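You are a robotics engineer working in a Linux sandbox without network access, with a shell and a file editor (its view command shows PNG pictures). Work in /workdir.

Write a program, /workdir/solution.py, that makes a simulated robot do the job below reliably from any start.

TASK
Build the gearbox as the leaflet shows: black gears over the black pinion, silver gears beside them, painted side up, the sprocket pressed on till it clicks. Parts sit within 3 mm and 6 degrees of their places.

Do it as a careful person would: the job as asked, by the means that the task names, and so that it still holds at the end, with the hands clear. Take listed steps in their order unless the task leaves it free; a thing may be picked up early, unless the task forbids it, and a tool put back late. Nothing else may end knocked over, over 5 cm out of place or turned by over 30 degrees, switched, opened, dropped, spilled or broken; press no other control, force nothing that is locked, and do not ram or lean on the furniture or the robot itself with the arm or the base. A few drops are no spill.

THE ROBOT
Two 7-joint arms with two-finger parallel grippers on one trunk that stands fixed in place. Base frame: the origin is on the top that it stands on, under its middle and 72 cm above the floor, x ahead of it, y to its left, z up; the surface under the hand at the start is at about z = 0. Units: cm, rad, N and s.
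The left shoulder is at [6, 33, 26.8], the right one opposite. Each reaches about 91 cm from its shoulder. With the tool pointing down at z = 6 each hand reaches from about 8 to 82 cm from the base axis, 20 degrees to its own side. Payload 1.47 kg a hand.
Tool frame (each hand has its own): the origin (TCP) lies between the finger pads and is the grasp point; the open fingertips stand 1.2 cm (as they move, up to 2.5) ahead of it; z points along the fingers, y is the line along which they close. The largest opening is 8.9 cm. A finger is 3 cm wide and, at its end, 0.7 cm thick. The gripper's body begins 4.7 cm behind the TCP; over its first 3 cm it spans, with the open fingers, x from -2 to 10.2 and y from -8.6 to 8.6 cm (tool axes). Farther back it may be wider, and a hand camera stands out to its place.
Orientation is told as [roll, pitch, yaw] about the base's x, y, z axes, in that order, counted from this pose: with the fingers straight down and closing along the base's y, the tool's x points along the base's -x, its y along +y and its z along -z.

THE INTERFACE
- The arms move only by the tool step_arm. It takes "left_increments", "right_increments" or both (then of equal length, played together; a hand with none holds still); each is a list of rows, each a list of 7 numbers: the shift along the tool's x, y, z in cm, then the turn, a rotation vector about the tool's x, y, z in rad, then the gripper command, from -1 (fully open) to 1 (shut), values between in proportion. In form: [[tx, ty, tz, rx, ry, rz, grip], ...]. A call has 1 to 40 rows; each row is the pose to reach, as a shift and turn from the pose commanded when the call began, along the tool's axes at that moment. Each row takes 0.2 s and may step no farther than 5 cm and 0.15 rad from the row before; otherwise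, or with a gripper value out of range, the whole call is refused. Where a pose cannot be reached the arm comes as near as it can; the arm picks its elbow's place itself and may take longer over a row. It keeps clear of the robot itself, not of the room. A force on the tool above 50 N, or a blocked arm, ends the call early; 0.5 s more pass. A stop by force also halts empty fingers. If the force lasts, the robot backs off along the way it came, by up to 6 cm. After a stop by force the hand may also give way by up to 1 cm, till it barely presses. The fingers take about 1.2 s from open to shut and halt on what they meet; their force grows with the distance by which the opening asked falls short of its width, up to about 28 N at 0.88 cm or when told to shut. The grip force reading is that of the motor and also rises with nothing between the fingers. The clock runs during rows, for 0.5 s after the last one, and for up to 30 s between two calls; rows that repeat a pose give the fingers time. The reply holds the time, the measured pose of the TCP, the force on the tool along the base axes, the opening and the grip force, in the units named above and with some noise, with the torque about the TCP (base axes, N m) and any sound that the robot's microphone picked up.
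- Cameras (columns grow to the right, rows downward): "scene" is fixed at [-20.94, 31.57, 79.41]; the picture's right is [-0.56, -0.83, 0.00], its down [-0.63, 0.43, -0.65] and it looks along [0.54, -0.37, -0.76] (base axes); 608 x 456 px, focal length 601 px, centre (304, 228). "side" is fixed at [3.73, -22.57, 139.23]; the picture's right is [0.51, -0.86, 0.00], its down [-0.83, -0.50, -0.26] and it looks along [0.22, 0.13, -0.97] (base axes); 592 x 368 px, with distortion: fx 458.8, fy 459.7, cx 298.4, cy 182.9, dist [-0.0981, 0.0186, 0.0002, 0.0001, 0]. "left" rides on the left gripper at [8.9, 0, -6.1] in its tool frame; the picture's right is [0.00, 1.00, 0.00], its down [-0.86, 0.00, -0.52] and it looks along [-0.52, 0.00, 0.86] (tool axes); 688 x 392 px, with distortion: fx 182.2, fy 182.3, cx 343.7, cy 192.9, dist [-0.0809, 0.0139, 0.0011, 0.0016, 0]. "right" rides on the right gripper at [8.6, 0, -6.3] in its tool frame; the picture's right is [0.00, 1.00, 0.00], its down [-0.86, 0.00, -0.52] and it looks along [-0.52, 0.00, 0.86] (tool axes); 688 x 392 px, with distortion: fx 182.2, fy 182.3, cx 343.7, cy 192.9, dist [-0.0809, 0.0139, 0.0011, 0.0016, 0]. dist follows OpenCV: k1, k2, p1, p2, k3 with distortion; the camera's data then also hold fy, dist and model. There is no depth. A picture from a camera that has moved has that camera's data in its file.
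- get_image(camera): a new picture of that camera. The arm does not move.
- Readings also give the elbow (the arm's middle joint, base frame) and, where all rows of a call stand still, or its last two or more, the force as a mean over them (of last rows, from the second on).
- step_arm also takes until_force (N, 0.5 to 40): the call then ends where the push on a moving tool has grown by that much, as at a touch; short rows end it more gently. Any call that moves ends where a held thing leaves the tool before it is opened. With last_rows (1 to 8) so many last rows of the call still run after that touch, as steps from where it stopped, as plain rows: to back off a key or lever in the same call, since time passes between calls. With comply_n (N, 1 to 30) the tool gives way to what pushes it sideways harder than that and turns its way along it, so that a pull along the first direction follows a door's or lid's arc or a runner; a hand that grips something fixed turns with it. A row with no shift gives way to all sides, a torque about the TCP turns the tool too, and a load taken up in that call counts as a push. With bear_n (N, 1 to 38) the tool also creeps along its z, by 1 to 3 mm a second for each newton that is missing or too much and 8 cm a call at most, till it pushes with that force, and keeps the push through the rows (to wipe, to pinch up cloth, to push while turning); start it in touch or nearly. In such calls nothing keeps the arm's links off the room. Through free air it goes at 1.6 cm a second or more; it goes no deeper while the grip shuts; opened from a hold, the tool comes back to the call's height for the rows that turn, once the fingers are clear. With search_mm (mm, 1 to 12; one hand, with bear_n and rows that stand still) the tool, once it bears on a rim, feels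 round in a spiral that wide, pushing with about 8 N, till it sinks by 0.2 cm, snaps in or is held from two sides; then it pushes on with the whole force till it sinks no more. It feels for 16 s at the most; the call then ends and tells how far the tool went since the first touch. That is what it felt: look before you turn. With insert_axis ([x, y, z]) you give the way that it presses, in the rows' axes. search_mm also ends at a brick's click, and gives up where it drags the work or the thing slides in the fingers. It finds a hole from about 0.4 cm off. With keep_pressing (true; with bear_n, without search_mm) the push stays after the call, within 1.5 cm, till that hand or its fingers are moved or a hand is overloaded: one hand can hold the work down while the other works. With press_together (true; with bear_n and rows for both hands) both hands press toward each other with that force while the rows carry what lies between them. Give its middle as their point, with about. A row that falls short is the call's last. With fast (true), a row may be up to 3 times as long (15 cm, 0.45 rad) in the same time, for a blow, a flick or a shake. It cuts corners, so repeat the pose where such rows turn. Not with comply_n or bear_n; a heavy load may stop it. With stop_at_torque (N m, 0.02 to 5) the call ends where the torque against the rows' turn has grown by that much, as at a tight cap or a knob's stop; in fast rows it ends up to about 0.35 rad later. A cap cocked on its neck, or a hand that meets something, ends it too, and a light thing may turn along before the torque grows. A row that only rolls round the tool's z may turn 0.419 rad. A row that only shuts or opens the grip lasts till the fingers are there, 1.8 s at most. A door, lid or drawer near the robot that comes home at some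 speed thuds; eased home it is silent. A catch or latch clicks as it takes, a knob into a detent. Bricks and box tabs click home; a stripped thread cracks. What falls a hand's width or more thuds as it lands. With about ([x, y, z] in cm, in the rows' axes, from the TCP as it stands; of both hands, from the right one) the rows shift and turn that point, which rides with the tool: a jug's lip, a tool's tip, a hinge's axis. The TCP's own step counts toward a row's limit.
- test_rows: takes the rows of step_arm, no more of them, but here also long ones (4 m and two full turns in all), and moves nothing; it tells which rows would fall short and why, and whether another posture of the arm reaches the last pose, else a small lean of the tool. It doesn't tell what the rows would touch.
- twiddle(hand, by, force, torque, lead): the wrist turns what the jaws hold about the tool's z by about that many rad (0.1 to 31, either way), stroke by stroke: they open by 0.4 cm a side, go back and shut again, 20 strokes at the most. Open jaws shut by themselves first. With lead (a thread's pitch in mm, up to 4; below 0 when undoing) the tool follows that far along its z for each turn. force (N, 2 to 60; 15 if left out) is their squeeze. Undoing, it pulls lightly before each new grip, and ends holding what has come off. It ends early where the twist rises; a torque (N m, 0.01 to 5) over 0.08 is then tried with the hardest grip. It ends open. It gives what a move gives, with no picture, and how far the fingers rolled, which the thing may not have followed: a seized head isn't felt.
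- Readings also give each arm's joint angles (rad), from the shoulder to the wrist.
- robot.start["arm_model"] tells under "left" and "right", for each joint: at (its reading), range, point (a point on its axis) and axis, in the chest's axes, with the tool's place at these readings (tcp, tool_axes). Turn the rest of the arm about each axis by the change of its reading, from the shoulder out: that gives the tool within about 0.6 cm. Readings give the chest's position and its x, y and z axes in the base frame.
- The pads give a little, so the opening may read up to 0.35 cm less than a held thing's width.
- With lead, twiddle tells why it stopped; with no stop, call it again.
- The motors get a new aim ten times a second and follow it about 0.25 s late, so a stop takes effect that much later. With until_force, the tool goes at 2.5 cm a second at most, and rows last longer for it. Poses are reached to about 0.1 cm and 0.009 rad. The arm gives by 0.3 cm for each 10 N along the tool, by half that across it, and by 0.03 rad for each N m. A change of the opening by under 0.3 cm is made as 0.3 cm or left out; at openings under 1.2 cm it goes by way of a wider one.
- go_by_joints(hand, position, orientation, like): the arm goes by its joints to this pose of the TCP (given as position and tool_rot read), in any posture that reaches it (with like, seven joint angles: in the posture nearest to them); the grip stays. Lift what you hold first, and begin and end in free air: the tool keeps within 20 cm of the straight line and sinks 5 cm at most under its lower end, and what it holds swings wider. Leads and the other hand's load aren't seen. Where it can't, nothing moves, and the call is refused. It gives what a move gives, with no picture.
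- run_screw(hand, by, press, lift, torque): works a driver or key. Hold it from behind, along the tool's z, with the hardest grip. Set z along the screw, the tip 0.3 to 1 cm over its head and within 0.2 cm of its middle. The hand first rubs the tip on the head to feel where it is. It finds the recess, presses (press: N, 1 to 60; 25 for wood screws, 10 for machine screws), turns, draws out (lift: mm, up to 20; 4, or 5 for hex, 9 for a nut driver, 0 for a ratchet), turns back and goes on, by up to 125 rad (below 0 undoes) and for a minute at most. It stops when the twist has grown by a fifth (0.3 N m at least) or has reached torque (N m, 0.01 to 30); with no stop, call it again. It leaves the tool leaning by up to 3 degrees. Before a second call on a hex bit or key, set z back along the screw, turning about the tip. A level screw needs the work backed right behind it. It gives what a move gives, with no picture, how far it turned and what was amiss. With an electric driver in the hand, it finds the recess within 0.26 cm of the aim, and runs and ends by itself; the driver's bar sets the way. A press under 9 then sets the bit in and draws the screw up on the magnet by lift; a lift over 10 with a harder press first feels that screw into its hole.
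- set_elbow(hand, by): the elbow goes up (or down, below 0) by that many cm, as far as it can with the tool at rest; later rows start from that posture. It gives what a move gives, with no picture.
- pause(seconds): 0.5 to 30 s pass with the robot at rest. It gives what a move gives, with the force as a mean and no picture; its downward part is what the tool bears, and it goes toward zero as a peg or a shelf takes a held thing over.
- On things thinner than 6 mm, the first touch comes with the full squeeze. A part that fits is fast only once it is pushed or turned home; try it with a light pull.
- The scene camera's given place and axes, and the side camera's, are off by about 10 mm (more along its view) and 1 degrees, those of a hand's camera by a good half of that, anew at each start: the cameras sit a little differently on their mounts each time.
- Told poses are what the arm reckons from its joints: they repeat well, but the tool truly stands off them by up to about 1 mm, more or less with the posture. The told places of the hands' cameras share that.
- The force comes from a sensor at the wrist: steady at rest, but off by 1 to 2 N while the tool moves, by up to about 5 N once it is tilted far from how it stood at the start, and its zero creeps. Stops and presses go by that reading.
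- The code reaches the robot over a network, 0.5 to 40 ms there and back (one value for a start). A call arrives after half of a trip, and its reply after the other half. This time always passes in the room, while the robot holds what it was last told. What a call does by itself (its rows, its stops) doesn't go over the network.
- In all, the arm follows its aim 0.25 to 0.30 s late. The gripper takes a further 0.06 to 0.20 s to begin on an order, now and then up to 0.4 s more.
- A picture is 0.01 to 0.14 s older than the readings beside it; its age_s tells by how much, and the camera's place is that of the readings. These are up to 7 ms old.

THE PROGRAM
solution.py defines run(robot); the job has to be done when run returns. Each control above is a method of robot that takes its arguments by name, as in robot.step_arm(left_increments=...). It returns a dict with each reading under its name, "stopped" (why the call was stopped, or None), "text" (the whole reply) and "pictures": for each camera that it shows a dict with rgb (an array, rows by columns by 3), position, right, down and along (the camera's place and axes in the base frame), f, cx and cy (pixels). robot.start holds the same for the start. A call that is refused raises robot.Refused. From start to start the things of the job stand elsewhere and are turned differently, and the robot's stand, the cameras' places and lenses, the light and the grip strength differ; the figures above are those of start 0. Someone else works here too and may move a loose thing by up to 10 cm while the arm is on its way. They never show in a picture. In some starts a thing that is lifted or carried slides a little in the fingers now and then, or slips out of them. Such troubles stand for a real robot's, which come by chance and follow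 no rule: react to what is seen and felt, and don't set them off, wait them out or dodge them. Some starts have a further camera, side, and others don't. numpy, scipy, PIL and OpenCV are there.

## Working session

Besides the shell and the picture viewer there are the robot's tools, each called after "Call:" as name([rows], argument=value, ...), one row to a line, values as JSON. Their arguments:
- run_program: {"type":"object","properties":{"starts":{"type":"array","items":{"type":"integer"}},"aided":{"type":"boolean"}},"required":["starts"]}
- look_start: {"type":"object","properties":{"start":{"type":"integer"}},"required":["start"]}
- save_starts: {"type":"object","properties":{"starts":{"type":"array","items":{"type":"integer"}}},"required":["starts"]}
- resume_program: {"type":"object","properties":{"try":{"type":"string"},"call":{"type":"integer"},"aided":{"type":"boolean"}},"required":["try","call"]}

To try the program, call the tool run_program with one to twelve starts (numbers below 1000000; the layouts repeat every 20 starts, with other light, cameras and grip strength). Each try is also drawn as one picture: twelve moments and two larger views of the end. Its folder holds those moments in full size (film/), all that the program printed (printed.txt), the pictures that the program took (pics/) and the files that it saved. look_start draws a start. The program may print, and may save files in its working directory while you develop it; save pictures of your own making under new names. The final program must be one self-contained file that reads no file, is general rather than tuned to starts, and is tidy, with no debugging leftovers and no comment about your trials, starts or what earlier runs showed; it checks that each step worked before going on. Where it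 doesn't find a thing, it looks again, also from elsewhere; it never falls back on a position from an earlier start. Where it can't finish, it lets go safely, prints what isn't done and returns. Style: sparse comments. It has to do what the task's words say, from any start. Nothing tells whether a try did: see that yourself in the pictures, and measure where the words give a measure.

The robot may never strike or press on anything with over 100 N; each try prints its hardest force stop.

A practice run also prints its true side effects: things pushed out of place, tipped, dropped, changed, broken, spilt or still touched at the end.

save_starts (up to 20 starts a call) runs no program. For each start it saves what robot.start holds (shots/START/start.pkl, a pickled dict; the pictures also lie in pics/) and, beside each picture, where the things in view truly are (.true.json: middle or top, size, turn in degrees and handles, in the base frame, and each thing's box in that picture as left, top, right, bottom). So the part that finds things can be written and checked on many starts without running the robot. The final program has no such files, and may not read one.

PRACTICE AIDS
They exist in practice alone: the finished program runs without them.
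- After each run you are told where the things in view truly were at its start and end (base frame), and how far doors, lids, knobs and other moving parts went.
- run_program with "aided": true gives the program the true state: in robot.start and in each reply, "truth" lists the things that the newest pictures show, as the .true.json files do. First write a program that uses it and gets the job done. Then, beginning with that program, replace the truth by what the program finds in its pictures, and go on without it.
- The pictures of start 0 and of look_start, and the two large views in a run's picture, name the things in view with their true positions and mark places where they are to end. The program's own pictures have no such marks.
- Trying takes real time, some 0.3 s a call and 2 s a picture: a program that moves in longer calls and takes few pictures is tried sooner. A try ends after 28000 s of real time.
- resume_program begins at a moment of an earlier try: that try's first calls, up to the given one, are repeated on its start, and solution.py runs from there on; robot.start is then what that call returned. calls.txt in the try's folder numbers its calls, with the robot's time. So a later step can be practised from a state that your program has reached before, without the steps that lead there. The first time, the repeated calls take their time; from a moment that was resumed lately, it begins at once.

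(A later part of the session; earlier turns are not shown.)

```bash
cd /workdir; cat src/e_*.py src/f_*.py
```

```text
# ---------------------------------------------------------------- finding things

BOARD_TOP, RACK_FLOOR, CASE_FLOOR, CASE_RIM = 1.5, 1.9, 2.3, 4.1
# The slender parts, with the heights at which they show best from above.
RACKED = {"pinion shaft": (3.3, 9.4), "plain shaft": (2.0, 10.8), "shift drum": (7.8,), "dowel": (2.2,)}
SHAFTS = ("pinion shaft", "plain shaft", "shift drum")
TWO_SIDED = ("spacer", "bearing", "dowel")


class Thing:
    def __init__(self, name, pose, score=0.0):
        self.name, self.shape, self.pose, self.score = name, SHAPES[name], pose, score

    @property
    def middle(self):
        return self.pose[0] + self.pose[1][:, 2] * self.shape.height / 2

    @property
    def points(self):
        return self.pose[0] + self.shape.points @ self.pose[1].T

    @property
    def tilt(self):
        return np.arccos(np.clip(self.pose[1][2, 2], -1, 1))


class Plan:
    """The views laid onto a level plane and blended, the steepest counting most."""
    PER_CM = 5

    def __init__(self, views, low, high, z):
        self.grid = plan_grid(low, high, self.PER_CM, z)
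        self.origin = np.array([0, 0, 1e4])
        total, weight = np.zeros(self.grid.shape, np.float32), np.zeros(self.grid.shape[:2], np.float32)
        for view in views:
            first = np.maximum(np.int32((view.origin[:2] - low - 24) * self.PER_CM), 0)
            last = np.maximum(np.int32((view.origin[:2] - low + 24) * self.PER_CM), 0)
            window = np.s_[first[0]:last[0], first[1]:last[1]]
            if self.grid[window].size:
                colours, seen = view.sample(view.rgb, self.grid[window])
                share = seen * np.maximum(-unit(self.grid[window] - view.origin)[..., 2] - 0.55, 0) ** 4
                total[window] += colours * view.gain * share[..., None]
                weight[window] += share
        self.seen = np.float32(weight > 1e-4)
        self.taken = np.zeros_like(weight)
        self.colours = total / (weight[..., None] + 1e-9)
        self.picture = detail(self.colours @ TONES, self.seen, 1.2 * self.PER_CM) * self.seen[..., None]

    def project(self, points):
        return points[:, 1::-1] * self.PER_CM

    def likeness(self, shape, axes):
        """How alike the plan is to the shape from above, with the shape's middle at each cell."""
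        foot = -axes[:, 2] * shape.height / 2
        half = int((abs(foot + shape.points @ axes.T)[:, :2].max() + 1.5) * self.PER_CM)
        labels = np.zeros((4 * (2 * half + 1),) * 2, np.uint8)
        for polygon, label in shape.outlines(self, (foot, axes)):
            cv2.fillConvexPoly(labels, np.int32(((polygon + half + 0.5) * 4 - 0.5).round()), label)
        drawing = cv2.resize(PALETTE[labels] @ TONES, None, fx=0.25, fy=0.25, interpolation=cv2.INTER_AREA)
        weights = np.float32(ndimage.binary_dilation(labels[2::4, 2::4], iterations=3))
        drawing = detail(cv2.GaussianBlur(drawing, (0, 0), 0.8), np.ones_like(weights), 1.2 * self.PER_CM)
        alike = likeness(cv2.copyMakeBorder(self.picture, *[half] * 4, cv2.BORDER_CONSTANT), drawing, weights)
        return alike - self.taken

    def peaks(self, values, count):
        """Places (x, y) of the highest peaks, and their values."""
        rows, columns = np.nonzero(values == ndimage.maximum_filter(values, 2 * self.PER_CM + 1))
        best = np.argsort(-values[rows, columns])[:count]
        return list(zip(self.grid[rows[best], columns[best], :2], values[rows[best], columns[best]]))

    def take(self, thing):
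        if thing.name not in ("case", "bridge"):
            self.taken[np.linalg.norm(self.grid[..., :2] - thing.middle[:2], axis=2) < thing.shape.radius] = 1


class Board:
    """The wooden board that the work stands on."""

    def __init__(self, plan):
        green, blue = plan.colours[..., 1], plan.colours[..., 2]
        wood = ndimage.binary_opening((green - blue > 0.175 * green) & (green > 70), iterations=3)
        regions, _ = ndimage.label(wood)
        region = ndimage.binary_fill_holes(regions == np.bincount(regions[wood]).argmax())
        core = cv2.morphologyEx(np.uint8(region), cv2.MORPH_OPEN, np.ones((31, 31)))
        middle, size, angle = cv2.minAreaRect(np.float32(plan.grid[core > 0][:, :2]))
        self.middle, self.half, self.axes = np.r_[middle, 0], np.array(size) / 2 + 0.1, turn(np.radians(angle) * UP)

    def outside(self, points):
        """How far points lie beyond the board's edge (below 0 on it)."""
        return (abs((points - self.middle) @ self.axes)[..., :2] - self.half).max(-1)

    def ground(self, points):
        return np.where(self.outside(points) < -0.35, BOARD_TOP, 0.0)


def tipped(tilt, bearing):
    return turn(tilt * heading(bearing + np.pi / 2))


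def verify(name, views, pose, reach=0.6, rise=0.0, anywhere=False):
    """The best match of a shape near a pose."""
    thing = Thing(name, pose)
    shifts = lattice(span(reach, 0.15), span(reach, 0.15), span(rise, 0.3))
    scores = scan(thing.shape, views if anywhere else best_views(views, thing.shape, pose, 4), pose, shifts)
    return Thing(name, (pose[0] + shifts[scores.argmax()], pose[1]), scores.max())


def polish(thing, views):
    """Fits a pose closely; a part that stands nearly level is taken to stand level on what is under it."""
    views, sideways = best_views(views, thing.shape, thing.pose, 5), np.eye(3)[:2]
    name, shape, (place, axes) = thing.name, thing.shape, thing.pose
    if name in ("case", "bridge"):
        pose = refine(SHAPES["lugs"] if name == "case" else shape, views, thing.pose, np.eye(3), [UP])[0]
        return verify(name, views, pose, 0.0)
    if name in RACKED and thing.tilt < 0.01:
        return verify(name, views, refine(shape, views, thing.pose, sideways)[0], 0.0)
    for _ in range(2):
        place, axes = refine(shape, views, (place, axes), np.eye(3), np.linalg.svd(axes[None, :, 2])[2][1:])[0]
    if name in TWO_SIDED and axes[2, 2] < 0:
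        place, axes = place + axes[:, 2] * shape.height, axes * [1, -1, -1]
    thing = verify(name, views, (place, axes), 0.0)
    if name in RACKED:
        # An edge or a handle looks like a lying shaft, but does so all along its length.
        if scan(shape, views, thing.pose, np.outer([-1.6, 1.6], axes[:, 2])).max() > thing.score - 0.11:
            thing.score = min(thing.score, 0.25)
        return thing
    level = min((0.0, BOARD_TOP, CASE_FLOOR), key=lambda z: abs(z + shape.height / 2 - thing.middle[2]))
    if min(thing.tilt, np.pi - thing.tilt) < 0.2 and abs(level + shape.height / 2 - thing.middle[2]) < 0.25:
        axes = tipped(np.pi * (thing.tilt > 1), 0.0)
        place = np.r_[thing.middle[:2], level + shape.height / 2] - axes[:, 2] * shape.height / 2
        return verify(name, views, refine(shape, views, (place, axes), sideways)[0], 0.0)
    return thing


def turned_round(thing, views):
    """Sightings of a lying shaft with its ends swapped."""
    place, axes = thing.pose
    return [polish(Thing(thing.name, (place + (thing.shape.height + slide) * axes[:, 2], axes * [1, -1, -1])), views)
            for slide in (-1.2, 0.0, 1.2)]


def sure_score(name):
    return 0.68 if name.endswith("gear") or name in ("bearing", "dowel") else 0.55 if name == "spacer" else 0.45


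def distinct(sightings):
    """The sightings, the best first, without those that repeat a better one."""
    kept = []
    for thing in sorted(sightings, key=lambda thing: -thing.score):
        if not any(thing.name == other.name and np.linalg.norm(thing.middle - other.middle) < 0.5
                   and thing.pose[1][:, 2] @ other.pose[1][:, 2] > 0.98 for other in kept):
            kept.append(thing)
    return kept


class Finder:
    """Looks for parts within a rectangle of the table."""

    def __init__(self, views, low, high, room=None, known=(), racks=(), earlier=()):
        self.views, self.earlier, self.low, self.high = views, earlier, np.array(low), np.array(high)
        self.plans, self.room, self.known, self.racks, self.hints = {}, room, list(known), racks, []
        self.board = room.board if room else Board(self.plan(BOARD_TOP))
        self.levels = (0.0, BOARD_TOP) + ((2.4, 3.7) if room else ())

    def plan(self, z, earlier=False):
        key = round(z * 2) / 2, earlier
        if key not in self.plans:
            self.plans[key] = Plan(self.earlier if earlier else self.views, self.low, self.high, key[0])
        for thing in self.known:
            self.plans[key].take(thing)
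        return self.plans[key]

    def weigh(self, thing):
        """Much looks like a fallen shaft or dowel, but only the real one was not there before."""
        if self.earlier and thing.name in RACKED and thing.tilt > 0.01:
            thing.score *= 1.25 - max(verify(thing.name, self.earlier, thing.pose, 0.3).score, 0)
        return thing

    def oblong(self, name, foot):
        """Sightings of the case or the bridge, level at any turn."""
        shape, found = SHAPES[name], []
        plan = self.plan(foot + shape.height - 0.1)
        for angle in np.radians(np.arange(0, 360, 10)):
            found += [(value, place, angle) for place, value in plan.peaks(plan.likeness(shape, turn(angle * UP)), 1)]
        found.sort(key=lambda entry: -entry[0])
        return [verify(name, self.views, (np.r_[place, foot], turn((angle + more) * UP)))
                for _, place, angle in found[:3] for more in span(0.08, 0.04)]

    def upright(self, name):
        """Sightings of a part that stands on the table, on the board or in a rack."""
        if name in ("case", "bridge"):
            return self.oblong(name, BOARD_TOP + (0.8 if name == "bridge" else 0))
        shape, feet = SHAPES[name], []
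        if name in RACKED:
            for plan in (self.plan(RACK_FLOOR + height) for height in RACKED[name]):
                for place, _ in plan.peaks(plan.likeness(shape, np.eye(3)), 30):
                    racked = not self.room or any(np.linalg.norm(place - rack) < 1.2 for rack in self.racks)
                    feet.append(np.r_[place, RACK_FLOOR if racked else BOARD_TOP])
        else:
            for level in self.levels:
                plan = self.plan(level + min(shape.height, 1.05))
                feet += [np.r_[place, level] for place, _ in plan.peaks(plan.likeness(shape, np.eye(3)), 4)]
        return [verify(name, self.views, (foot, np.eye(3))) for foot in feet]

    def askew(self, name):
        """Sightings of a part that leans, lies, stands on its rim or is upside down."""
        if name in ("case", "bridge"):
            return []
        shape, found = SHAPES[name], []
        tilts = [(68, 24), (90, 24), (112, 24)] if name in RACKED else [(25, 6), (50, 10), (80, 12)]
        if name not in RACKED and name not in TWO_SIDED:
            tilts += [(130, 8), (180, 1)]
        for tilt, count in tilts:
            for bearing in np.arange(count) * 2 * np.pi / count:
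                axes = tipped(np.radians(tilt), bearing)
                foot = -(shape.points @ axes[2]).min()
                for level in self.levels:
                    z = level + foot + axes[2, 2] * shape.height / 2 + 0.3
                    alike = self.plan(z).likeness(shape, axes)
                    if self.earlier and name in RACKED:
                        alike -= ndimage.maximum_filter(self.plan(z, True).likeness(shape, axes), 7).clip(0)
                    found += [Thing(name, (np.r_[place - axes[:2, 2] * shape.height / 2, level + foot], axes), value)
                              for place, value in self.plan(z).peaks(alike, 5)]
        found = distinct(thing for thing in found if self.apart(thing) and self.rests(thing, 0.9))
        return [self.weigh(verify(name, self.views, thing.pose, 0.9, 0.3)) for thing in found[:60]]

    def rests(self, thing, slack):
        """Whether a thing lies on something, and neither floats nor sinks into the table or the board."""
        points = thing.points
        if thing.name in ("case", "bridge") or thing.name in RACKED and thing.tilt < 0.01:
            return self.board.outside(thing.middle) < 0
        if (points[:, 2] - self.board.ground(points)).min() < -slack:
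            return False
        if self.room:
            return self.room.gaps(points[None], (1,))[0][0] < slack
        return (points[:, 2] - BOARD_TOP * (self.board.outside(points) < 0.2)).min() < slack

    def apart(self, thing):
        small = [other for other in self.known if not {other.name, thing.name} & {"case", "bridge"}]
        return all(np.linalg.norm(thing.middle - other.middle) > 0.7 * (thing.shape.radius + other.shape.radius)
                   for other in small)

    def find(self, names):
        """As many of the named things as can be found, the clearest sightings first; doubtful ones become hints."""
        wanted, found, sightings = list(names), [], []
        for search, leniency in ((self.upright, 0.0), (self.askew, 0.1)):
            for name in sorted(set(wanted)):
                fresh = distinct(thing for thing in search(name) if thing.score > 0.25 and self.apart(thing))
                count = wanted.count(name) * (6 if leniency else 1) + ("gear" in name)
                fresh = distinct(self.weigh(polish(thing, self.views)) for thing in fresh[:count])
                sightings += fresh
                if fresh and leniency and name in SHAFTS:
                    sightings += map(self.weigh, turned_round(fresh[0], self.views))
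            sightings = distinct(thing for thing in sightings if self.rests(thing, 0.35))
            for thing in sightings:
                # Out of its rack, a slender part may as well be lying.
                early = not leniency and thing.name in RACKED and thing.pose[0][2] < RACK_FLOOR - 0.1
                if (thing.name in wanted and thing.score > sure_score(thing.name) - leniency and not early
                        and self.apart(thing)):
                    wanted.remove(thing.name)
                    found.append(thing)
                    self.known.append(thing)
        self.hints = [thing for thing in sightings if thing.name in wanted and self.apart(thing)]
        return found


# ---------------------------------------------------------------- the arms

TRAVEL_Z = 18.0


class Stuck(Trouble):
    """The arm does not get where it is to go."""


def tool_axes(yaw, lean=(0.0, 0.0, 0.0)):
    return turn(yaw * UP) @ TOOL_DOWN @ turn(lean)


def yaw_and_lean(axes):
    pivot = np.cross(-UP, axes[:, 2])
    level = turn(-unit(pivot) * np.arctan2(np.linalg.norm(pivot), -axes[2, 2])) @ axes
    return np.arctan2(-level[1, 0], -level[0, 0]), turn_vector(level.T @ axes)


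class Arm:
    """One arm with its gripper and camera."""

    def __init__(self, robot, hand):
        self.robot, self.hand = robot, hand
        self.side = 1 if hand == "left" else -1
        self.base = np.array([6.0, 33.0 * self.side, 0.0])
        self.read(robot.start)
        self.resync()
        self.mount = Mount(robot.start["pictures"][hand], self.place, self.axes, self.base)
        self.gain, self.grip, self.least_opening = None, -1.0, None

    def read(self, reply):
        self.place = np.array(reply[f"{self.hand}_position"], float)
        self.axes = Rotation.from_euler("xyz", reply[f"{self.hand}_tool_rot"]).as_matrix() @ TOOL_DOWN
        self.force = np.array(reply[f"{self.hand}_contact_force"], float)
        self.opening = reply[f"{self.hand}_opening"]
        self.joints = reply[f"{self.hand}_joint angles"]
        self.elbow_height = reply[f"{self.hand}_elbow"][2]
        self.text = reply["text"]

    def resync(self):
        self.aim, self.doubt = (self.place, self.axes), 1.0

    def look(self):
        view = View(self.robot.get_image(camera=self.hand)["pictures"][self.hand], self.mount, self.opening)
        view.gain = self.gain
        return view

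    def polar(self, place, axes):
        """Distance and bearing from the arm's base, height, twist of the wrist (0 to 2 pi) and lean."""
        x, y, z = place - self.base
        yaw, lean = yaw_and_lean(axes)
        bearing = np.arctan2(y, x)
        return np.r_[np.hypot(x, y), bearing, z, self.side * (yaw - bearing) % (2 * np.pi), lean]

    def route(self, place, axes, step):
        """Poses from the aim to a goal, round the arm's base and by the way that the wrist can turn."""
        start, goal = self.polar(*self.aim), self.polar(place, axes)
        start[3] = np.pi + self.joints[6] + wrap(start[3] - np.pi - self.joints[6])
        change = goal - start
        length = np.linalg.norm(change[:3] * [1, max(start[0], goal[0]), 1])
        angle = abs(change[1] + self.side * change[3]) + np.linalg.norm(change[4:])
        count = int(max(length / step, angle / 0.14)) + 1
        return [(self.base + q[0] * heading(q[1]) + q[2] * UP, tool_axes(q[1] + self.side * q[3], q[4:]))
                for q in start + change * np.arange(1, count + 1)[:, None] / count]

    def rows(self, poses):
        origin, frame = self.aim
        return {f"{self.hand}_increments": [[*map(float, (place - origin) @ frame),
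                                             *map(float, turn_vector(frame.T @ axes)), self.grip]
                                            for place, axes in poses]}

    def go(self, place, axes=None, step=4.0, hold=1, touch=None, loaded=False):
        """Moves the tool; with touch (N), tells whether a touch ended the move."""
        place, axes = np.array(place, float), self.aim[1] if axes is None else axes
        poses = self.route(place, axes, step)
        while poses:
            part, poses = poses[:34], poses[34:]
            try:
                reply = self.robot.step_arm(**self.rows(part + part[-1:] * (0 if poses else hold)),
                                            **({"until_force": touch} if touch else {}))
            except self.robot.Refused as refusal:
                raise Stuck(f"a move was refused: {refusal}") from refusal
            self.read(reply)
            distance, self.aim = np.linalg.norm(part[-1][0] - self.aim[0]), part[-1]
            stopped, short = reply["stopped"] or "", "out of reach" in self.text
            if stopped or short:
                self.resync()
            elif not (poses or loaded or touch):
                self.blend(distance)
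            if self.least_opening and (self.opening < self.least_opening or "left the tool" in stopped):
                self.least_opening = None
                raise Trouble("it slipped out of the fingers")
            if "left the tool" in stopped:
                poses = self.route(place, axes, step)
            elif short or stopped and not touch:
                raise Stuck(f"the {self.hand} arm was stopped: {stopped or 'out of reach'}")
            elif stopped:
                return True
        return False

    def blend(self, distance):
        """Draws the reckoned aim toward the measured pose, the more the farther the tool went."""
        self.doubt += 0.3 + (distance / 10) ** 2
        share = self.doubt / (self.doubt + 1)
        self.doubt *= 1 - share
        place, axes = self.aim
        self.aim = place + share * (self.place - place), turn(share * turn_vector(self.axes @ axes.T)) @ axes

    def to_height(self, z, **options):
        return self.go(np.r_[self.aim[0][:2], z], **options)

    def travel(self, place, axes, height=TRAVEL_Z):
        """Rises clear of the work and moves to above a place, keeping the elbow up."""
        if self.aim[0][2] < height - 0.3:
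            self.to_height(height)
        self.go(np.r_[place[:2], height], axes)
        if abs(np.sin(self.joints[2])) > 0.6 or self.elbow_height < 38:
            with suppress(self.robot.Refused):
                self.read(self.robot.set_elbow(hand=self.hand, by=30))
        if self.elbow_height < 32:
            raise Stuck(f"the {self.hand} elbow hangs too low")

    def can_reach(self, place, axes):
        """Asks the robot whether it can travel to above a pose and go down to it."""
        heights = np.linspace(TRAVEL_Z, place[2], 7)[1:]
        poses = self.route(np.r_[place[:2], TRAVEL_Z], axes, 4.0)[::-2][::-1]
        poses += [(np.r_[place[:2], z], axes) for z in heights]
        try:
            return "every row is in reach" in self.robot.test_rows(**self.rows(poses))["text"]
        except self.robot.Refused:
            return False

    def wrist(self, places, axes):
        """For poses (n x 3, n x 3 x 3): the rear end of the hand and the joint beside it."""
        along = axes[:, :, 2]
        rear = places - 24.7 * along
        out = unit((rear - self.base) * [1, 1, 0])
        return rear, rear - 7.6 * unit(out - along * (out * along).sum(1, keepdims=True))

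    def strain(self, places, axes):
        """For poses: little where the arm is at ease, more near its limits, infinite beyond."""
        rear, joint = self.wrist(places, axes)
        reach = np.linalg.norm(joint - self.base - 26.8 * UP, axis=1)
        yaw, ends = np.arctan2(-axes[:, 1, 0], -axes[:, 0, 0]), (rear - self.base, places - self.base)
        twists = [self.side * (yaw - np.arctan2(v[:, 1], v[:, 0])) % (2 * np.pi) for v in ends]
        nearest = 18.5, 9.5 + 6.5 * np.minimum(abs(twists[1] - np.pi), 0.7)
        room = np.min([(reach - 14.8) / 4, (63.0 - reach) / 4] + [(2.7 - abs(t - np.pi)) / 0.5 for t in twists]
                      + [(np.hypot(v[:, 0], v[:, 1]) - least) / 4 for v, least in zip(ends, nearest)], 0)
        rear_gap, tip_gap = (np.linalg.norm((p + self.base * [-1, 1, 0])[:, :2], axis=1) for p in (rear, places))
        crowding = np.maximum(21 - rear_gap, np.clip(21 - tip_gap, 0, 6.5))
        cost = 2 * np.maximum(1 - room, 0) + 0.02 * reach + 0.3 * abs(twists[0] - 2.4) + 0.6 * crowding ** 2
        return np.where(room > 0, cost, np.inf)

    def set_opening(self, opening):
        """Takes effect with the next move."""
        self.grip, self.least_opening = float(np.clip(1 - opening / 4.44, -1, 1)), None

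    def work_fingers(self, opening):
        self.set_opening(opening)
        self.go(self.aim[0], hold=4, loaded=True)

    def rise_to(self, place, axes):
        self.to_height(max(28.0, self.aim[0][2]))
        self.go(place, axes)

    def park(self):
        pose = np.array([33.0, 55.0 * self.side, 35.0]), tool_axes(self.side * 2.6)
        if np.linalg.norm(self.place - pose[0]) > 2:
            try:
                self.rise_to(*pose)
            except Stuck:
                self.reset()
                self.rise_to(*pose)

    def reset(self):
        """Brings the arm back to a plain posture, at a reach where its upper arm stands upright and hardly swings."""
        bearing = -self.side * np.clip(-self.side * self.polar(*self.aim)[1], 0.2, 0.7)
        place, yaw = self.base + 48 * heading(bearing) + 32 * UP, float(wrap(bearing + 2.4 * self.side))
        with suppress(Trouble):
            self.rise_to(place, tool_axes(yaw))
        with suppress(self.robot.Refused):
            self.read(self.robot.go_by_joints(hand=self.hand, position=place.tolist(), orientation=[0.0, 0.0, yaw],
                                              like=[float(-self.side * bearing), 0, 0, 1.7, 0, 1.4, 2.4 - np.pi]))
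            self.resync()

    def press(self, forces, done=lambda: False):
        """Pushes straight down in steps of force, steering against the arm's give so that the work does not slide.

        Returns the height that the tool got down to.
        """
        spot, aim = self.place[:2], self.aim[0].copy()
        out, zero = unit(spot - self.base[:2]), self.force.copy()
        for wanted in forces:
            felt = self.force - zero
            lack = min(wanted - felt[2], 11)
            aim[:2] += 0.4 * (spot - self.place[:2]) + 0.02 * felt[:2] - 0.016 * out * lack
            aim[2] -= lack / 21
            self.go(aim, step=0.15, hold=2, loaded=True)
            note("press", wanted, self.force - zero, self.place[2] - aim[2], self.place[2], self.opening)
            if done():
                break
        depth = self.place[2]
        self.go(np.r_[spot, depth], step=0.4, loaded=True)
        return depth
```

```bash
cd /workdir; cat src/g_*.py
```

```text
# ---------------------------------------------------------------- room for the hand

# Width across the grip, the stretch of the part's axis that has this width, and where the fingertips belong.
GRIPS = {f"{paint} {body} gear": (width, 0.0, 1.05, 0.17) for (paint, body), width in GEAR_WIDTHS.items()}
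GRIPS.update({"spacer": (2.2, 0.0, 0.7, 0.14), "bearing": (3.2, 0.0, 0.9, 0.35), "sprocket": (2.6, 0.63, 1.1, 0.76),
              "dowel": (0.8, 0.0, 2.2, 1.3), "pinion shaft": (1.4, 3.3, 9.4, 7.1), "plain shaft": (1.4, 2.0, 9.4, 7.4),
              "shift drum": (3.2, 1.7, 7.8, 5.8), "bridge": (4.3, 0.0, 0.9, -0.3)})
SPROCKET_TEETH = (5.5, 0.1, 0.6, 0.3)
SPARE = 1.2
FINGER_HALF = 1.5
# Leans of the tool about its closing line; above 0 the camera goes up.
PICK_LEANS = np.radians([-40, -32, -26, -23, -18, -10, 0, 10, 18, 26, 35, 45, 52, 58])
LEAST_LEAN, MOST_LEAN = np.radians([-46, 58])


def box(middle, axes, half, top):
    corners = lattice([-half[0], half[0]], [-half[1], half[1]], [0]) @ axes.T + middle
    return np.c_[corners[:, :2], np.full(4, top)]


def fixtures(things):
    """The rack, the dowel block and the sticks, placed by what they hold."""
    blocks, case = [], next(thing for thing in things if thing.name == "case")
    for names, half, top in ((SHAFTS, 2.3, 3.5), (("dowel",), 1.6, 2.7)):
        held = [box(t.pose[0], case.pose[1], (half, half), top) for t in things if t.name in names and t.tilt < 0.1]
        if held:
            blocks.append(np.concatenate(held))
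    for place, axes in (thing.pose for thing in things if thing.name == "bridge"):
        blocks += [box(place + along * axes[:, 0], axes, (0.6, 3.0), place[2]) for along in (5.4, -5.7)]
    return blocks


def blocks_of(thing):
    place, axes = thing.pose
    solids = [np.r_[low, high] for low, high, _, _ in thing.shape.solids]
    if thing.name == "case":
        lugs = sorted(LUGS, key=lambda lug: np.arctan2(lug[1], lug[0]))
        corners = [ring(0.4, 2.6, 0.945 * x, 0.905 * y) for x, y in lugs]
        solids = solids[2:] + [np.r_[corners[i - 1], corner] for i, corner in enumerate(corners)]
        solids += [np.concatenate(corners) * [1, 1, 0] + 0.8 * UP] + [ring(1.0, 9.4, along) for along in POSTS_AT]
        solids += [box(np.array([along, 0, 0]), np.eye(3), (0.5, 2.8), 5.5) for along in POSTS_AT]
    return [place + points @ axes.T for points in solids]


def hand_points(opening):
    """Points on the underside of the hand, in the tool's axes: (fingertips, the rest)."""
    reach, half = finger_reach(opening), opening / 2
    tips = [(x, side * (half + y), reach - back) for side in (-1, 1) for x in span(FINGER_HALF, 0.5)
            for y, back in ((0, 0), (0.35, 0), (0.7, 0), (1.1, 1.2))]
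    rest = [(x * width, side * (half + y), z) for side in (-1, 1) for x in span(1, 0.5) for width, y, z in (
        (1.5, 1.6, reach - 2.2), (1.8, 2.1, reach - 3.2), (1.9, 2.7, reach - 4.2), (2.0, 3.5, -3.2), (2.0, 4.2, -4.7))]
    body = [lattice(span(2, 1), span(5, 1), [-4.7]), lattice(np.arange(3.2, 10.3), span(3, 1), [-4.7]),
            lattice(span(2.8, 1.4), span(5.2, 1.3), [-7.7]), lattice([-6.8, -5.4, -4], span(1.5, 1.5), [-10.5, -15]),
            *(ring(5.2, z)[::2] for z in (-11, -16, -20))]
    return np.array(tips), np.concatenate([np.array(rest)] + body)


class Room:
    """The heights of what stands on the table, grown sideways by a few margins."""
    LOW, SIZE, PER_CM = np.array([-15.0, -80.0]), (480, 800), 5
    MARGINS = (0.0, 0.4, 0.8, 1.6, 3.0)

    def __init__(self, board, blocks):
        self.board = board
        bases = [ring(radius, top, 6, y) for y in (-33, 33) for radius, top in ((6.5, 2.5), (5.2, 30))]
        blocks = blocks + bases + [box(board.middle, board.axes, board.half, BOARD_TOP)]
        heights = np.zeros(self.SIZE, np.float32)
        for points in sorted(blocks, key=lambda block: block[:, 2].max()):
            corners = np.int32(((points[:, :2] - self.LOW)[:, ::-1] * self.PER_CM * 16).round())
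            cv2.fillConvexPoly(heights, cv2.convexHull(corners), float(points[:, 2].max()), cv2.LINE_8, 4)
        sizes = (2 * round(margin * self.PER_CM) + 1 for margin in self.MARGINS)
        self.heights = [cv2.dilate(heights, cv2.getStructuringElement(cv2.MORPH_ELLIPSE, (n, n))) for n in sizes]

    def gaps(self, points, margins=(0,)):
        """For each margin, the least height of the points (n x m x 3) over what lies under them."""
        cells = np.clip(np.int32(((points[..., :2] - self.LOW) * self.PER_CM).round()), 0, np.array(self.SIZE) - 1)
        return [(points[..., 2] - self.heights[i][cells[..., 0], cells[..., 1]]).min(1) for i in margins]

    def venture(self, points):
        """The cost of reaching past the board's sides and far edge, where things stand that are not mapped."""
        beyond = self.board.outside(points) - 0.3 * points[..., 2]
        beyond = np.where(points[..., 0] > self.board.middle[0] - 8, beyond, 0).max(1).clip(0)
        return 1.5 * beyond + np.maximum(beyond - 4, 0) ** 2

    def fit_hand(self, places, axes, width):
        """Lifts poses till the fingertips clear what is under them; returns them and how tight the room is."""
        def carried(points):
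            return places[:, None] + np.einsum("nij,mj->nmi", axes, points)

        tips, rest = (np.concatenate(pair) for pair in zip(hand_points(width + SPARE), hand_points(width)))
        places = places + np.maximum(0.1 - self.gaps(carried(tips))[0], 0)[:, None] * UP
        tips, rest = carried(tips), carried(rest)
        tight = [gap < -0.05 for gap in self.gaps(tips, (1, 2, 3))]
        close = [gap < 0.4 for gap in self.gaps(rest, (1, 2, 3, 4))]
        cost = np.dot([2.0, 1.0, 0.3], tight) + np.dot([4.0, 2.0, 0.7], close[1:])
        cost += self.venture(np.concatenate([tips, rest], 1))
        return places, np.where(close[0], np.inf, cost)

    def strain(self, arm, places, axes):
        """The arm's strain in these poses; infinite where its wrist would come down on something."""
        bowl = np.r_[ring(2, -6)[::7], ring(5, -4)[::2]]
        points = np.concatenate([middle[:, None] + bowl for middle in arm.wrist(places, axes)], 1)
        return np.where(self.gaps(points, (4,))[0] > 1, arm.strain(places, axes) + self.venture(points), np.inf)

    def free_spots(self, count):
        """Places on the board that are far from everything else."""
        grid = plan_grid(self.LOW, self.LOW + (np.array(self.SIZE) - 0.5) / self.PER_CM, self.PER_CM, BOARD_TOP)
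        low, tall = (ndimage.distance_transform_edt(free) / self.PER_CM for free in (
            abs(self.heights[0] - BOARD_TOP) < 0.1, self.heights[0] < 6))
        merit = (np.minimum(low, 7) + 0.1 * np.minimum(tall, 14))[::10, ::10].ravel()
        best = np.argsort(-merit)[:count]
        return grid[::10, ::10].reshape(-1, 3)[best], merit[best]


class Grasp:
    """A way to take a part; a square one lets it go straight to its seat."""

    def __init__(self, arm, place, axes, grip, square, cost):
        self.arm, self.place, self.axes, self.grip, self.square, self.cost = arm, place, axes, grip, square, cost

    def resembles(self, other):
        return (self.arm is other.arm and np.linalg.norm(self.place - other.place) < 2
                and np.allclose(self.axes, other.axes, atol=0.05))


def yaws_for(thing):
    """The tool's yaws at which the fingers close across the part."""
    if thing.name == "bridge":
        across = thing.pose[1][:, 0]
    elif abs(np.sin(thing.tilt)) > 0.1:
        across = thing.pose[1][:, 2]
    else:
        return np.arange(24) * np.pi / 12
    return np.arctan2(across[1], across[0]) + np.array([0, np.pi])


def settling(name, rise, drop):
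    """The cost of letting a part go from this height, with its axis rising this steeply (1 when upright)."""
    tilt = np.arccos(np.clip(abs(rise) if name in TWO_SIDED else rise, -1, 1))
    if name in RACKED:
        toppling = np.maximum(tilt - (0.2 if name == "dowel" else 0.02), 0)
        return np.minimum(15 * tilt + 200 * toppling, 16 + 10 * abs(tilt - np.pi / 2)) + 15 * drop
    # A disc falls flat, stays on its rim, or falls on its face.
    return 8 * tilt + 10 * (tilt > 1.05) + 20 * (tilt > 1.68) + 6 * drop


def laying_cost(thing, places, axes, width):
    """For each way to hold a part, how well it can then be laid down upright on a bare board."""
    leans = np.linspace(LEAST_LEAN, MOST_LEAN, 53)
    ups = np.stack([np.sin(leans), 0 * leans, -np.cos(leans)])
    part = (np.einsum("nij,nmi->nmj", axes, thing.points[::3] - places[:, None]) @ ups).min(1)
    tips, rest = ((points @ ups).min(0) for points in hand_points(width))
    drop = np.maximum(part - np.minimum(tips - 0.1, rest - 0.5), 0)
    return (settling(thing.name, (thing.pose[1][:, 2] @ axes) @ ups, drop) + 3 * abs(leans)).min(1)


def plan_grasps(thing, room, arms, square):
    """The ways to take a part, either squarely or only so as to lay it down better."""
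    if square and thing.tilt > 0.06:
        return []
    grip = SPROCKET_TEETH if thing.name == "sprocket" and not square else GRIPS[thing.name]
    (width, low, high, tips), foot, axis = grip, thing.pose[0], thing.pose[1][:, 2]
    options = lattice(yaws_for(thing), [0] if square else PICK_LEANS, span(1.5, 0.25))
    _, lean, offset = options.T
    axes = np.array([tool_axes(yaw, (0, tilt, 0)) for yaw, tilt, _ in options])
    centre = foot + (tips + 0.3 if thing.name in RACKED else (low + high) / 2) * axis
    anchor = foot + tips * axis if square else centre + 0.7 * axes[:, :, 2]
    wanted = anchor + offset[:, None] * axes[:, :, 0] - finger_reach(width) * axes[:, :, 2]
    places, cost = room.fit_hand(wanted, axes, width)
    stretch = np.einsum("nij,nmi->nmj", axes, foot + np.linspace(low, high, 31)[:, None] * axis - places[:, None])
    bite = np.minimum(FINGER_HALF - abs(stretch[..., 0]), finger_reach(width) - stretch[..., 2]).max(1)
    cost += 5 * abs(lean) + 25 * np.maximum(0.5 - bite, 0) + 2 * np.maximum(0.8 - bite, 0)
    cost += 4 * abs(offset) if square else 12 + abs(offset) + laying_cost(thing, places, axes, width)
    cost[bite < (0.3 if square else 0.1)] = np.inf
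    return [Grasp(arm, places[i], axes[i], grip, square, total) for arm in arms
            for i, total in enumerate(cost + room.strain(arm, places, axes)) if total < 75]
```

```bash
cd /workdir; sed -n 1,260p src/h_*.py
```

```text
# ---------------------------------------------------------------- the job

# In the leaflet's order: the part, its place along the case's axis, and the height of its foot in the case.
STEPS = [("pinion shaft", PINION_AT, 1.0), ("plain shaft", 0.0, 1.0), ("red silver gear", 0.0, 3.0),
         *[(f"{paint} {body} gear", along, foot) for paint, foot in (("yellow", 4.4), ("blue", 5.8), ("green", 7.2))
           for body, along in (("black", PINION_AT), ("silver", 0.0))],
         ("spacer", PINION_AT, 8.6), ("spacer", 0.0, 8.6), *[("dowel", along, 8.4) for along in POSTS_AT],
         ("shift drum", DRUM_AT, 1.0), ("bridge", 0.0, 9.4), ("bearing", PINION_AT, 9.7), ("bearing", 0.0, 9.7),
         ("sprocket", 0.0, 10.6)]
# Where the right hand looks from (x, y, yaw in degrees); the left hand mirrors it.
SURVEY = [(25, -18, 0), (23, -43, -90), (42, -40, -90), (30, -28, -90), (42, -16, -90), (26, -4, -90), (40, 8, -90),
          (44, -4, -180), (22, -12, -180), (44, -28, -180), (31, -44, -180)]
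TABLE = ((2.0, -58.0), (60.0, 58.0))
PRESS = [8, 16, 24, 30, 35, 39, 41, 41]
PROBES = [np.zeros(3)] + [radius * heading(angle) for radius, count in ((0.14, 6), (0.28, 10))
                          for angle in np.arange(count) * 2 * np.pi / count]


class Absent(Trouble):
    """A part is not in its seat."""


class Lost(Trouble):
    """A part is nowhere to be seen."""


class Job:
    def __init__(self, robot):
        self.arms = [Arm(robot, hand) for hand in HANDS]
        self.arm = self.held = self.bias = self.case = self.board = None
        self.loose, self.built, self.fixtures, self.racks, self.hints, self.first_views = [], [], [], [], [], []
        self.last_seen, self.clicked, self.setbacks = {}, False, 0

    def use(self, arm):
        for other in self.arms:
            if other is not arm:
                other.park()
        if abs(arm.joints[0]) > 2.2 or abs(arm.joints[2]) > 2.1:
            arm.reset()
        self.arm = arm

    # ------------------------------------------------------------ looking

    def sweep(self, arm, shift=0.0):
        self.use(arm)
        arm.set_opening(8.8)
        views = []
        for x, y, yaw in SURVEY:
            arm.travel(np.array([x + shift, -arm.side * (y + shift)]), tool_axes(-arm.side * np.radians(yaw)))
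            views.append(arm.look())
        return views

    def survey(self):
        """Calibrates both cameras and finds the board and all that is on and round it."""
        for arm in self.arms:
            views = self.sweep(arm)
            calibrate(arm.mount, views)
            arm.gain = wood_gain(views)
            for view in views:
                view.gain = arm.gain
            self.first_views += views
        finder = Finder(self.first_views, *TABLE)
        things = finder.find(["case"] + [name for name, _, _ in STEPS])
        if not any(thing.name == "case" for thing in things):
            raise Trouble("the case is not found")
        self.board, self.hints, self.fixtures = finder.board, finder.hints, fixtures(things)
        self.case = next(thing for thing in things if thing.name == "case")
        self.loose = [thing for thing in things if thing is not self.case]
        self.racks = [thing.pose[0][:2] for thing in things if thing.name in RACKED]

    def seated(self, name, along, foot):
        place, axes = self.case.pose
        return Thing(name, (place + axes @ [along, 0, foot], axes))

    def known(self):
        return [self.case] + self.loose + [self.seated(*step) for step in self.built]

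    def missing(self, name):
        return sum(thing.name == name for thing in self.known()) < sum(step[0] == name for step in STEPS)

    def room(self, without=None):
        return Room(self.board, self.fixtures + [b for t in self.known() if t is not without for b in blocks_of(t)])

    def stands(self, arm, spot):
        """Poses from which an arm sees a spot, in the order of its wrist's twist."""
        axes = np.array([tool_axes(yaw) for yaw in np.arange(12) * np.pi / 6])
        places = np.r_[spot[:2], TRAVEL_Z] - 3 * axes[:, :, 0]
        places[:, 0] = np.clip(places[:, 0], 18, self.board.middle[0] + 13 - 6 * np.maximum(axes[:, 0, 0], 0))
        out = (places - arm.base) * [1, 1, 0]
        places += unit(out) * np.maximum(23 - np.linalg.norm(out, axis=1, keepdims=True), 0)
        poses = [pose for pose, strain in zip(zip(places, axes), arm.strain(places, axes)) if strain < 3]
        return sorted(poses, key=lambda pose: arm.polar(*pose)[3])

    def look_round(self, spot):
        """Pictures of a spot from three sides."""
        arm = max(self.arms, key=lambda arm: len(self.stands(arm, spot)) + 1.5 * (arm is self.arm))
        self.use(arm)
        arm.set_opening(8.8)
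        poses, views = self.stands(arm, spot)[::-1 if arm.joints[6] > 0 else 1], []
        for choice in np.array_split(np.arange(len(poses)), 3):
            pose = next((poses[i] for i in np.roll(choice, -(len(choice) // 2)) if arm.can_reach(*poses[i])), None)
            if pose:
                arm.travel(*pose)
                views.append(arm.look())
        return views

    def finder(self, views, low, high):
        return Finder(views, low, high, self.room(), self.known(), self.racks, self.first_views)

    def search_near(self, name, spot):
        found = self.finder(self.look_round(spot), spot[:2] - 16, spot[:2] + 16).find([name])
        self.loose += found
        return bool(found)

    def search_hints(self, name):
        return any(self.search_near(name, hint.middle) for hint in [h for h in self.hints if h.name == name][:2])

    def search(self, name):
        """Looks for a part round where it was last, then all over the table."""
        if self.setbacks % 4 < 3:
            if self.search_near(name, self.last_seen[name]) if name in self.last_seen else self.search_hints(name):
                return
        views = [view for arm in self.arms for view in self.sweep(arm, np.random.uniform(-2, 2))]
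        self.loose = []
        finder = self.finder(views, *TABLE)
        self.loose, self.hints = finder.find([step[0] for step in STEPS[len(self.built):]]), finder.hints
        if self.missing(name) and not self.search_hints(name):
            raise Lost("it is not found")

    def locate_case(self, view):
        """Measures the case anew; returns how far it has moved."""
        shape, (place, axes) = SHAPES["lugs"], self.case.pose
        lugs = verify("lugs", [view], self.case.pose, 0.6, anywhere=True)
        if lugs.score < 0.35:
            plan = Plan([view], place[:2] - 24, place[:2] + 24, CASE_RIM)
            sightings = [verify("lugs", [view], (np.r_[spot, place[2]], turned), 0.6, anywhere=True)
                         for turned in (turn(angle * UP) @ axes for angle in span(0.6, 0.04))
                         for spot, _ in plan.peaks(plan.likeness(shape, turned), 2)]
            lugs = max(sightings + [lugs], key=lambda thing: thing.score)
        pose, explained = refine(shape, [view], lugs.pose, np.eye(3), [UP])
        note("case", pose[0], turn_vector(pose[1])[2] - np.pi / 2, lugs.score, explained)
        if explained < 0.3:
            raise Trouble("the case is not found again")
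        self.case.pose = pose
        return np.linalg.norm(pose[0] - place) + 8 * np.linalg.norm(pose[1][:, 0] - axes[:, 0])

    # ------------------------------------------------------------ handling

    def choose(self, name):
        """The part of this name that is easiest to take, and how."""
        things = [thing for thing in self.loose if thing.name == name]
        options = [(grasp.cost + 0.6 * (grasp.arm is not self.arm) + np.random.uniform(0, self.setbacks), thing, grasp)
                   for thing in things for square in (True, False)
                   for grasp in plan_grasps(thing, self.room(thing), self.arms, square)
                   if name != "bridge" or self.can_turn_bridge(thing, grasp)]
        refused = []
        for cost, thing, grasp in sorted(options, key=lambda option: option[0]):
            if len(refused) < 30 and not any(map(grasp.resembles, refused)):
                self.use(grasp.arm)
                if grasp.arm.can_reach(grasp.place, grasp.axes):
                    note("grasp", name, thing.middle, np.degrees(thing.tilt), grasp.arm.hand, cost, grasp.place,
                         grasp.arm.polar(grasp.place, grasp.axes), grasp.square)
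                    return thing, grasp
                refused.append(grasp)
        self.forget(things[0])
        raise Stuck("no way to take it is found")

    def can_turn_bridge(self, bridge, grasp):
        place, axes = self.case.pose
        return grasp.arm.strain(place[None] + 14 * UP, (axes @ bridge.pose[1].T @ grasp.axes)[None])[0] < np.inf

    def forget(self, thing):
        self.loose.remove(thing)
        self.last_seen[thing.name] = thing.middle

    def last_look(self, thing):
        """The part's pose as the hand over it sees it."""
        view = self.arm.look()
        if clarity(view, thing.shape, thing.pose) < 0.25:
            return thing.pose
        seen = verify(thing.name, [view], thing.pose, 0.9)
        oblong = thing.name == "bridge" or thing.name in SHAFTS and thing.tilt > 1
        pose, explained = refine(thing.shape, [view], seen.pose, np.eye(3)[:2], [UP] if oblong else [])
        note("last look", pose[0] - thing.pose[0], seen.score, explained)
        if seen.score < 0.25:
            raise Trouble("it is no longer where it was")
        return pose

    def pick(self, thing, grasp):
        arm, (width, _, _, tips) = grasp.arm, grasp.grip
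        self.forget(thing)
        arm.set_opening(width + SPARE)
        arm.travel(grasp.place, grasp.axes)
        above = max(2.0, thing.points[:, 2].max() + 3.6 - grasp.place[2])
        if arm.to_height(grasp.place[2] + above, step=2.0, touch=10):
            raise Trouble("the hand met something on its way down")
        arm.blend(10)
        pose = self.last_look(thing)
        change = pose[1] @ thing.pose[1].T
        place = pose[0] + change @ (grasp.place - thing.pose[0])
        arm.go(place + above * UP, change @ grasp.axes)
        if arm.go(place, step=0.4, touch=5):
            if arm.place[2] > place[2] + 0.35:
                raise Trouble("the fingers met something beside it")
            arm.to_height(arm.place[2] + 0.12)
        arm.work_fingers(0.0)
        note("grip", arm.opening, arm.force, arm.place - place)
        if not -0.35 - 0.12 * width * (not grasp.square) < arm.opening - width < 0.3:
            raise Trouble("the fingers did not close on it as they should")
        arm.least_opening = arm.opening - 0.35
        foot, frame = (pose[0] - arm.place) @ arm.axes, arm.axes.T @ pose[1]
        gripped = (foot + tips * frame[:, 2]) * [1, 0, 1]
        if thing.name != "bridge":
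            frame = turn(np.cross(frame[:, 2], unit(frame[:, 2] * [1, 0, 1]))) @ frame
        self.held = Thing(thing.name, (gripped - tips * frame[:, 2], frame))
        self.bias = self.held_shift(arm.look())
        arm.to_height(arm.aim[0][2] + 2.4, step=0.6, loaded=True)

    def carried(self, place, axes):
        """The held part, were the tool at this pose."""
        return Thing(self.held.name, (place + axes @ self.held.pose[0], axes @ self.held.pose[1]))

    def carrying_height(self, axes):
        return max(TRAVEL_Z, 15.0 - self.carried(np.zeros(3), axes).points[:, 2].min())

    def release(self, spare=SPARE):
        arm = self.arm
        self.last_seen[self.held.name] = self.carried(arm.place, arm.axes).middle
        self.held = None
        arm.work_fingers(arm.opening + spare)
        arm.to_height(arm.aim[0][2] + 2.0, step=0.7, loaded=True)

    def set_down(self):
        """Lays the held part on a free spot of the board, as nearly upright as the room allows."""
        arm, room, axis = self.arm, self.room(), self.held.pose[1][:, 2]
        spots, merit = room.free_spots(30)
        leans = wrap(np.arctan2(axis[0], -axis[2]) + np.arange(48) * np.pi / 24)
        options = lattice(range(len(spots)), np.arange(8) * np.pi / 4, np.unique(leans.clip(LEAST_LEAN, MOST_LEAN)))
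        which = np.int32(options[:, 0])
        axes = np.array([tool_axes(yaw, (0, lean, 0)) for _, yaw, lean in options])
        points = np.einsum("nij,mj->nmi", axes, self.held.points[::3])
        wanted = spots[which] - np.c_[points.mean(1)[:, :2], points[..., 2].min(1)]
        places, cost = room.fit_hand(wanted, axes, arm.opening)
        cost += (room.strain(arm, places, axes) + settling(self.held.name, (axes @ axis)[:, 2], (places - wanted)[:, 2])
                 + 20 * (room.gaps(places[:, None] + points, (1,))[0] < -0.1) - 2 * merit[which]
                 + 3 * abs(options[:, 2]) + 0.03 * np.linalg.norm(places - arm.place, axis=1))
        arm.to_height(max(self.carrying_height(arm.axes), arm.aim[0][2]))
        for _ in range(30):
            best = cost.argmin()
            if cost[best] < np.inf and arm.can_reach(places[best], axes[best]):
                break
            cost += 1.5 * (options[:, 1] == options[best, 1]) * (np.linalg.norm(places - places[best], axis=1) < 8)
            cost[best] = np.inf
        else:
            raise Stuck("no place to lay it down is found")
        note("set down", places[best], np.degrees(options[best, 1:]), "tilt",
             np.degrees(np.arccos(np.clip((axes[best] @ axis)[2], -1, 1))), "drop", (places - wanted)[best, 2], cost[best])
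        arm.travel(places[best], axes[best], max(self.carrying_height(axes[best]), arm.aim[0][2]))
```

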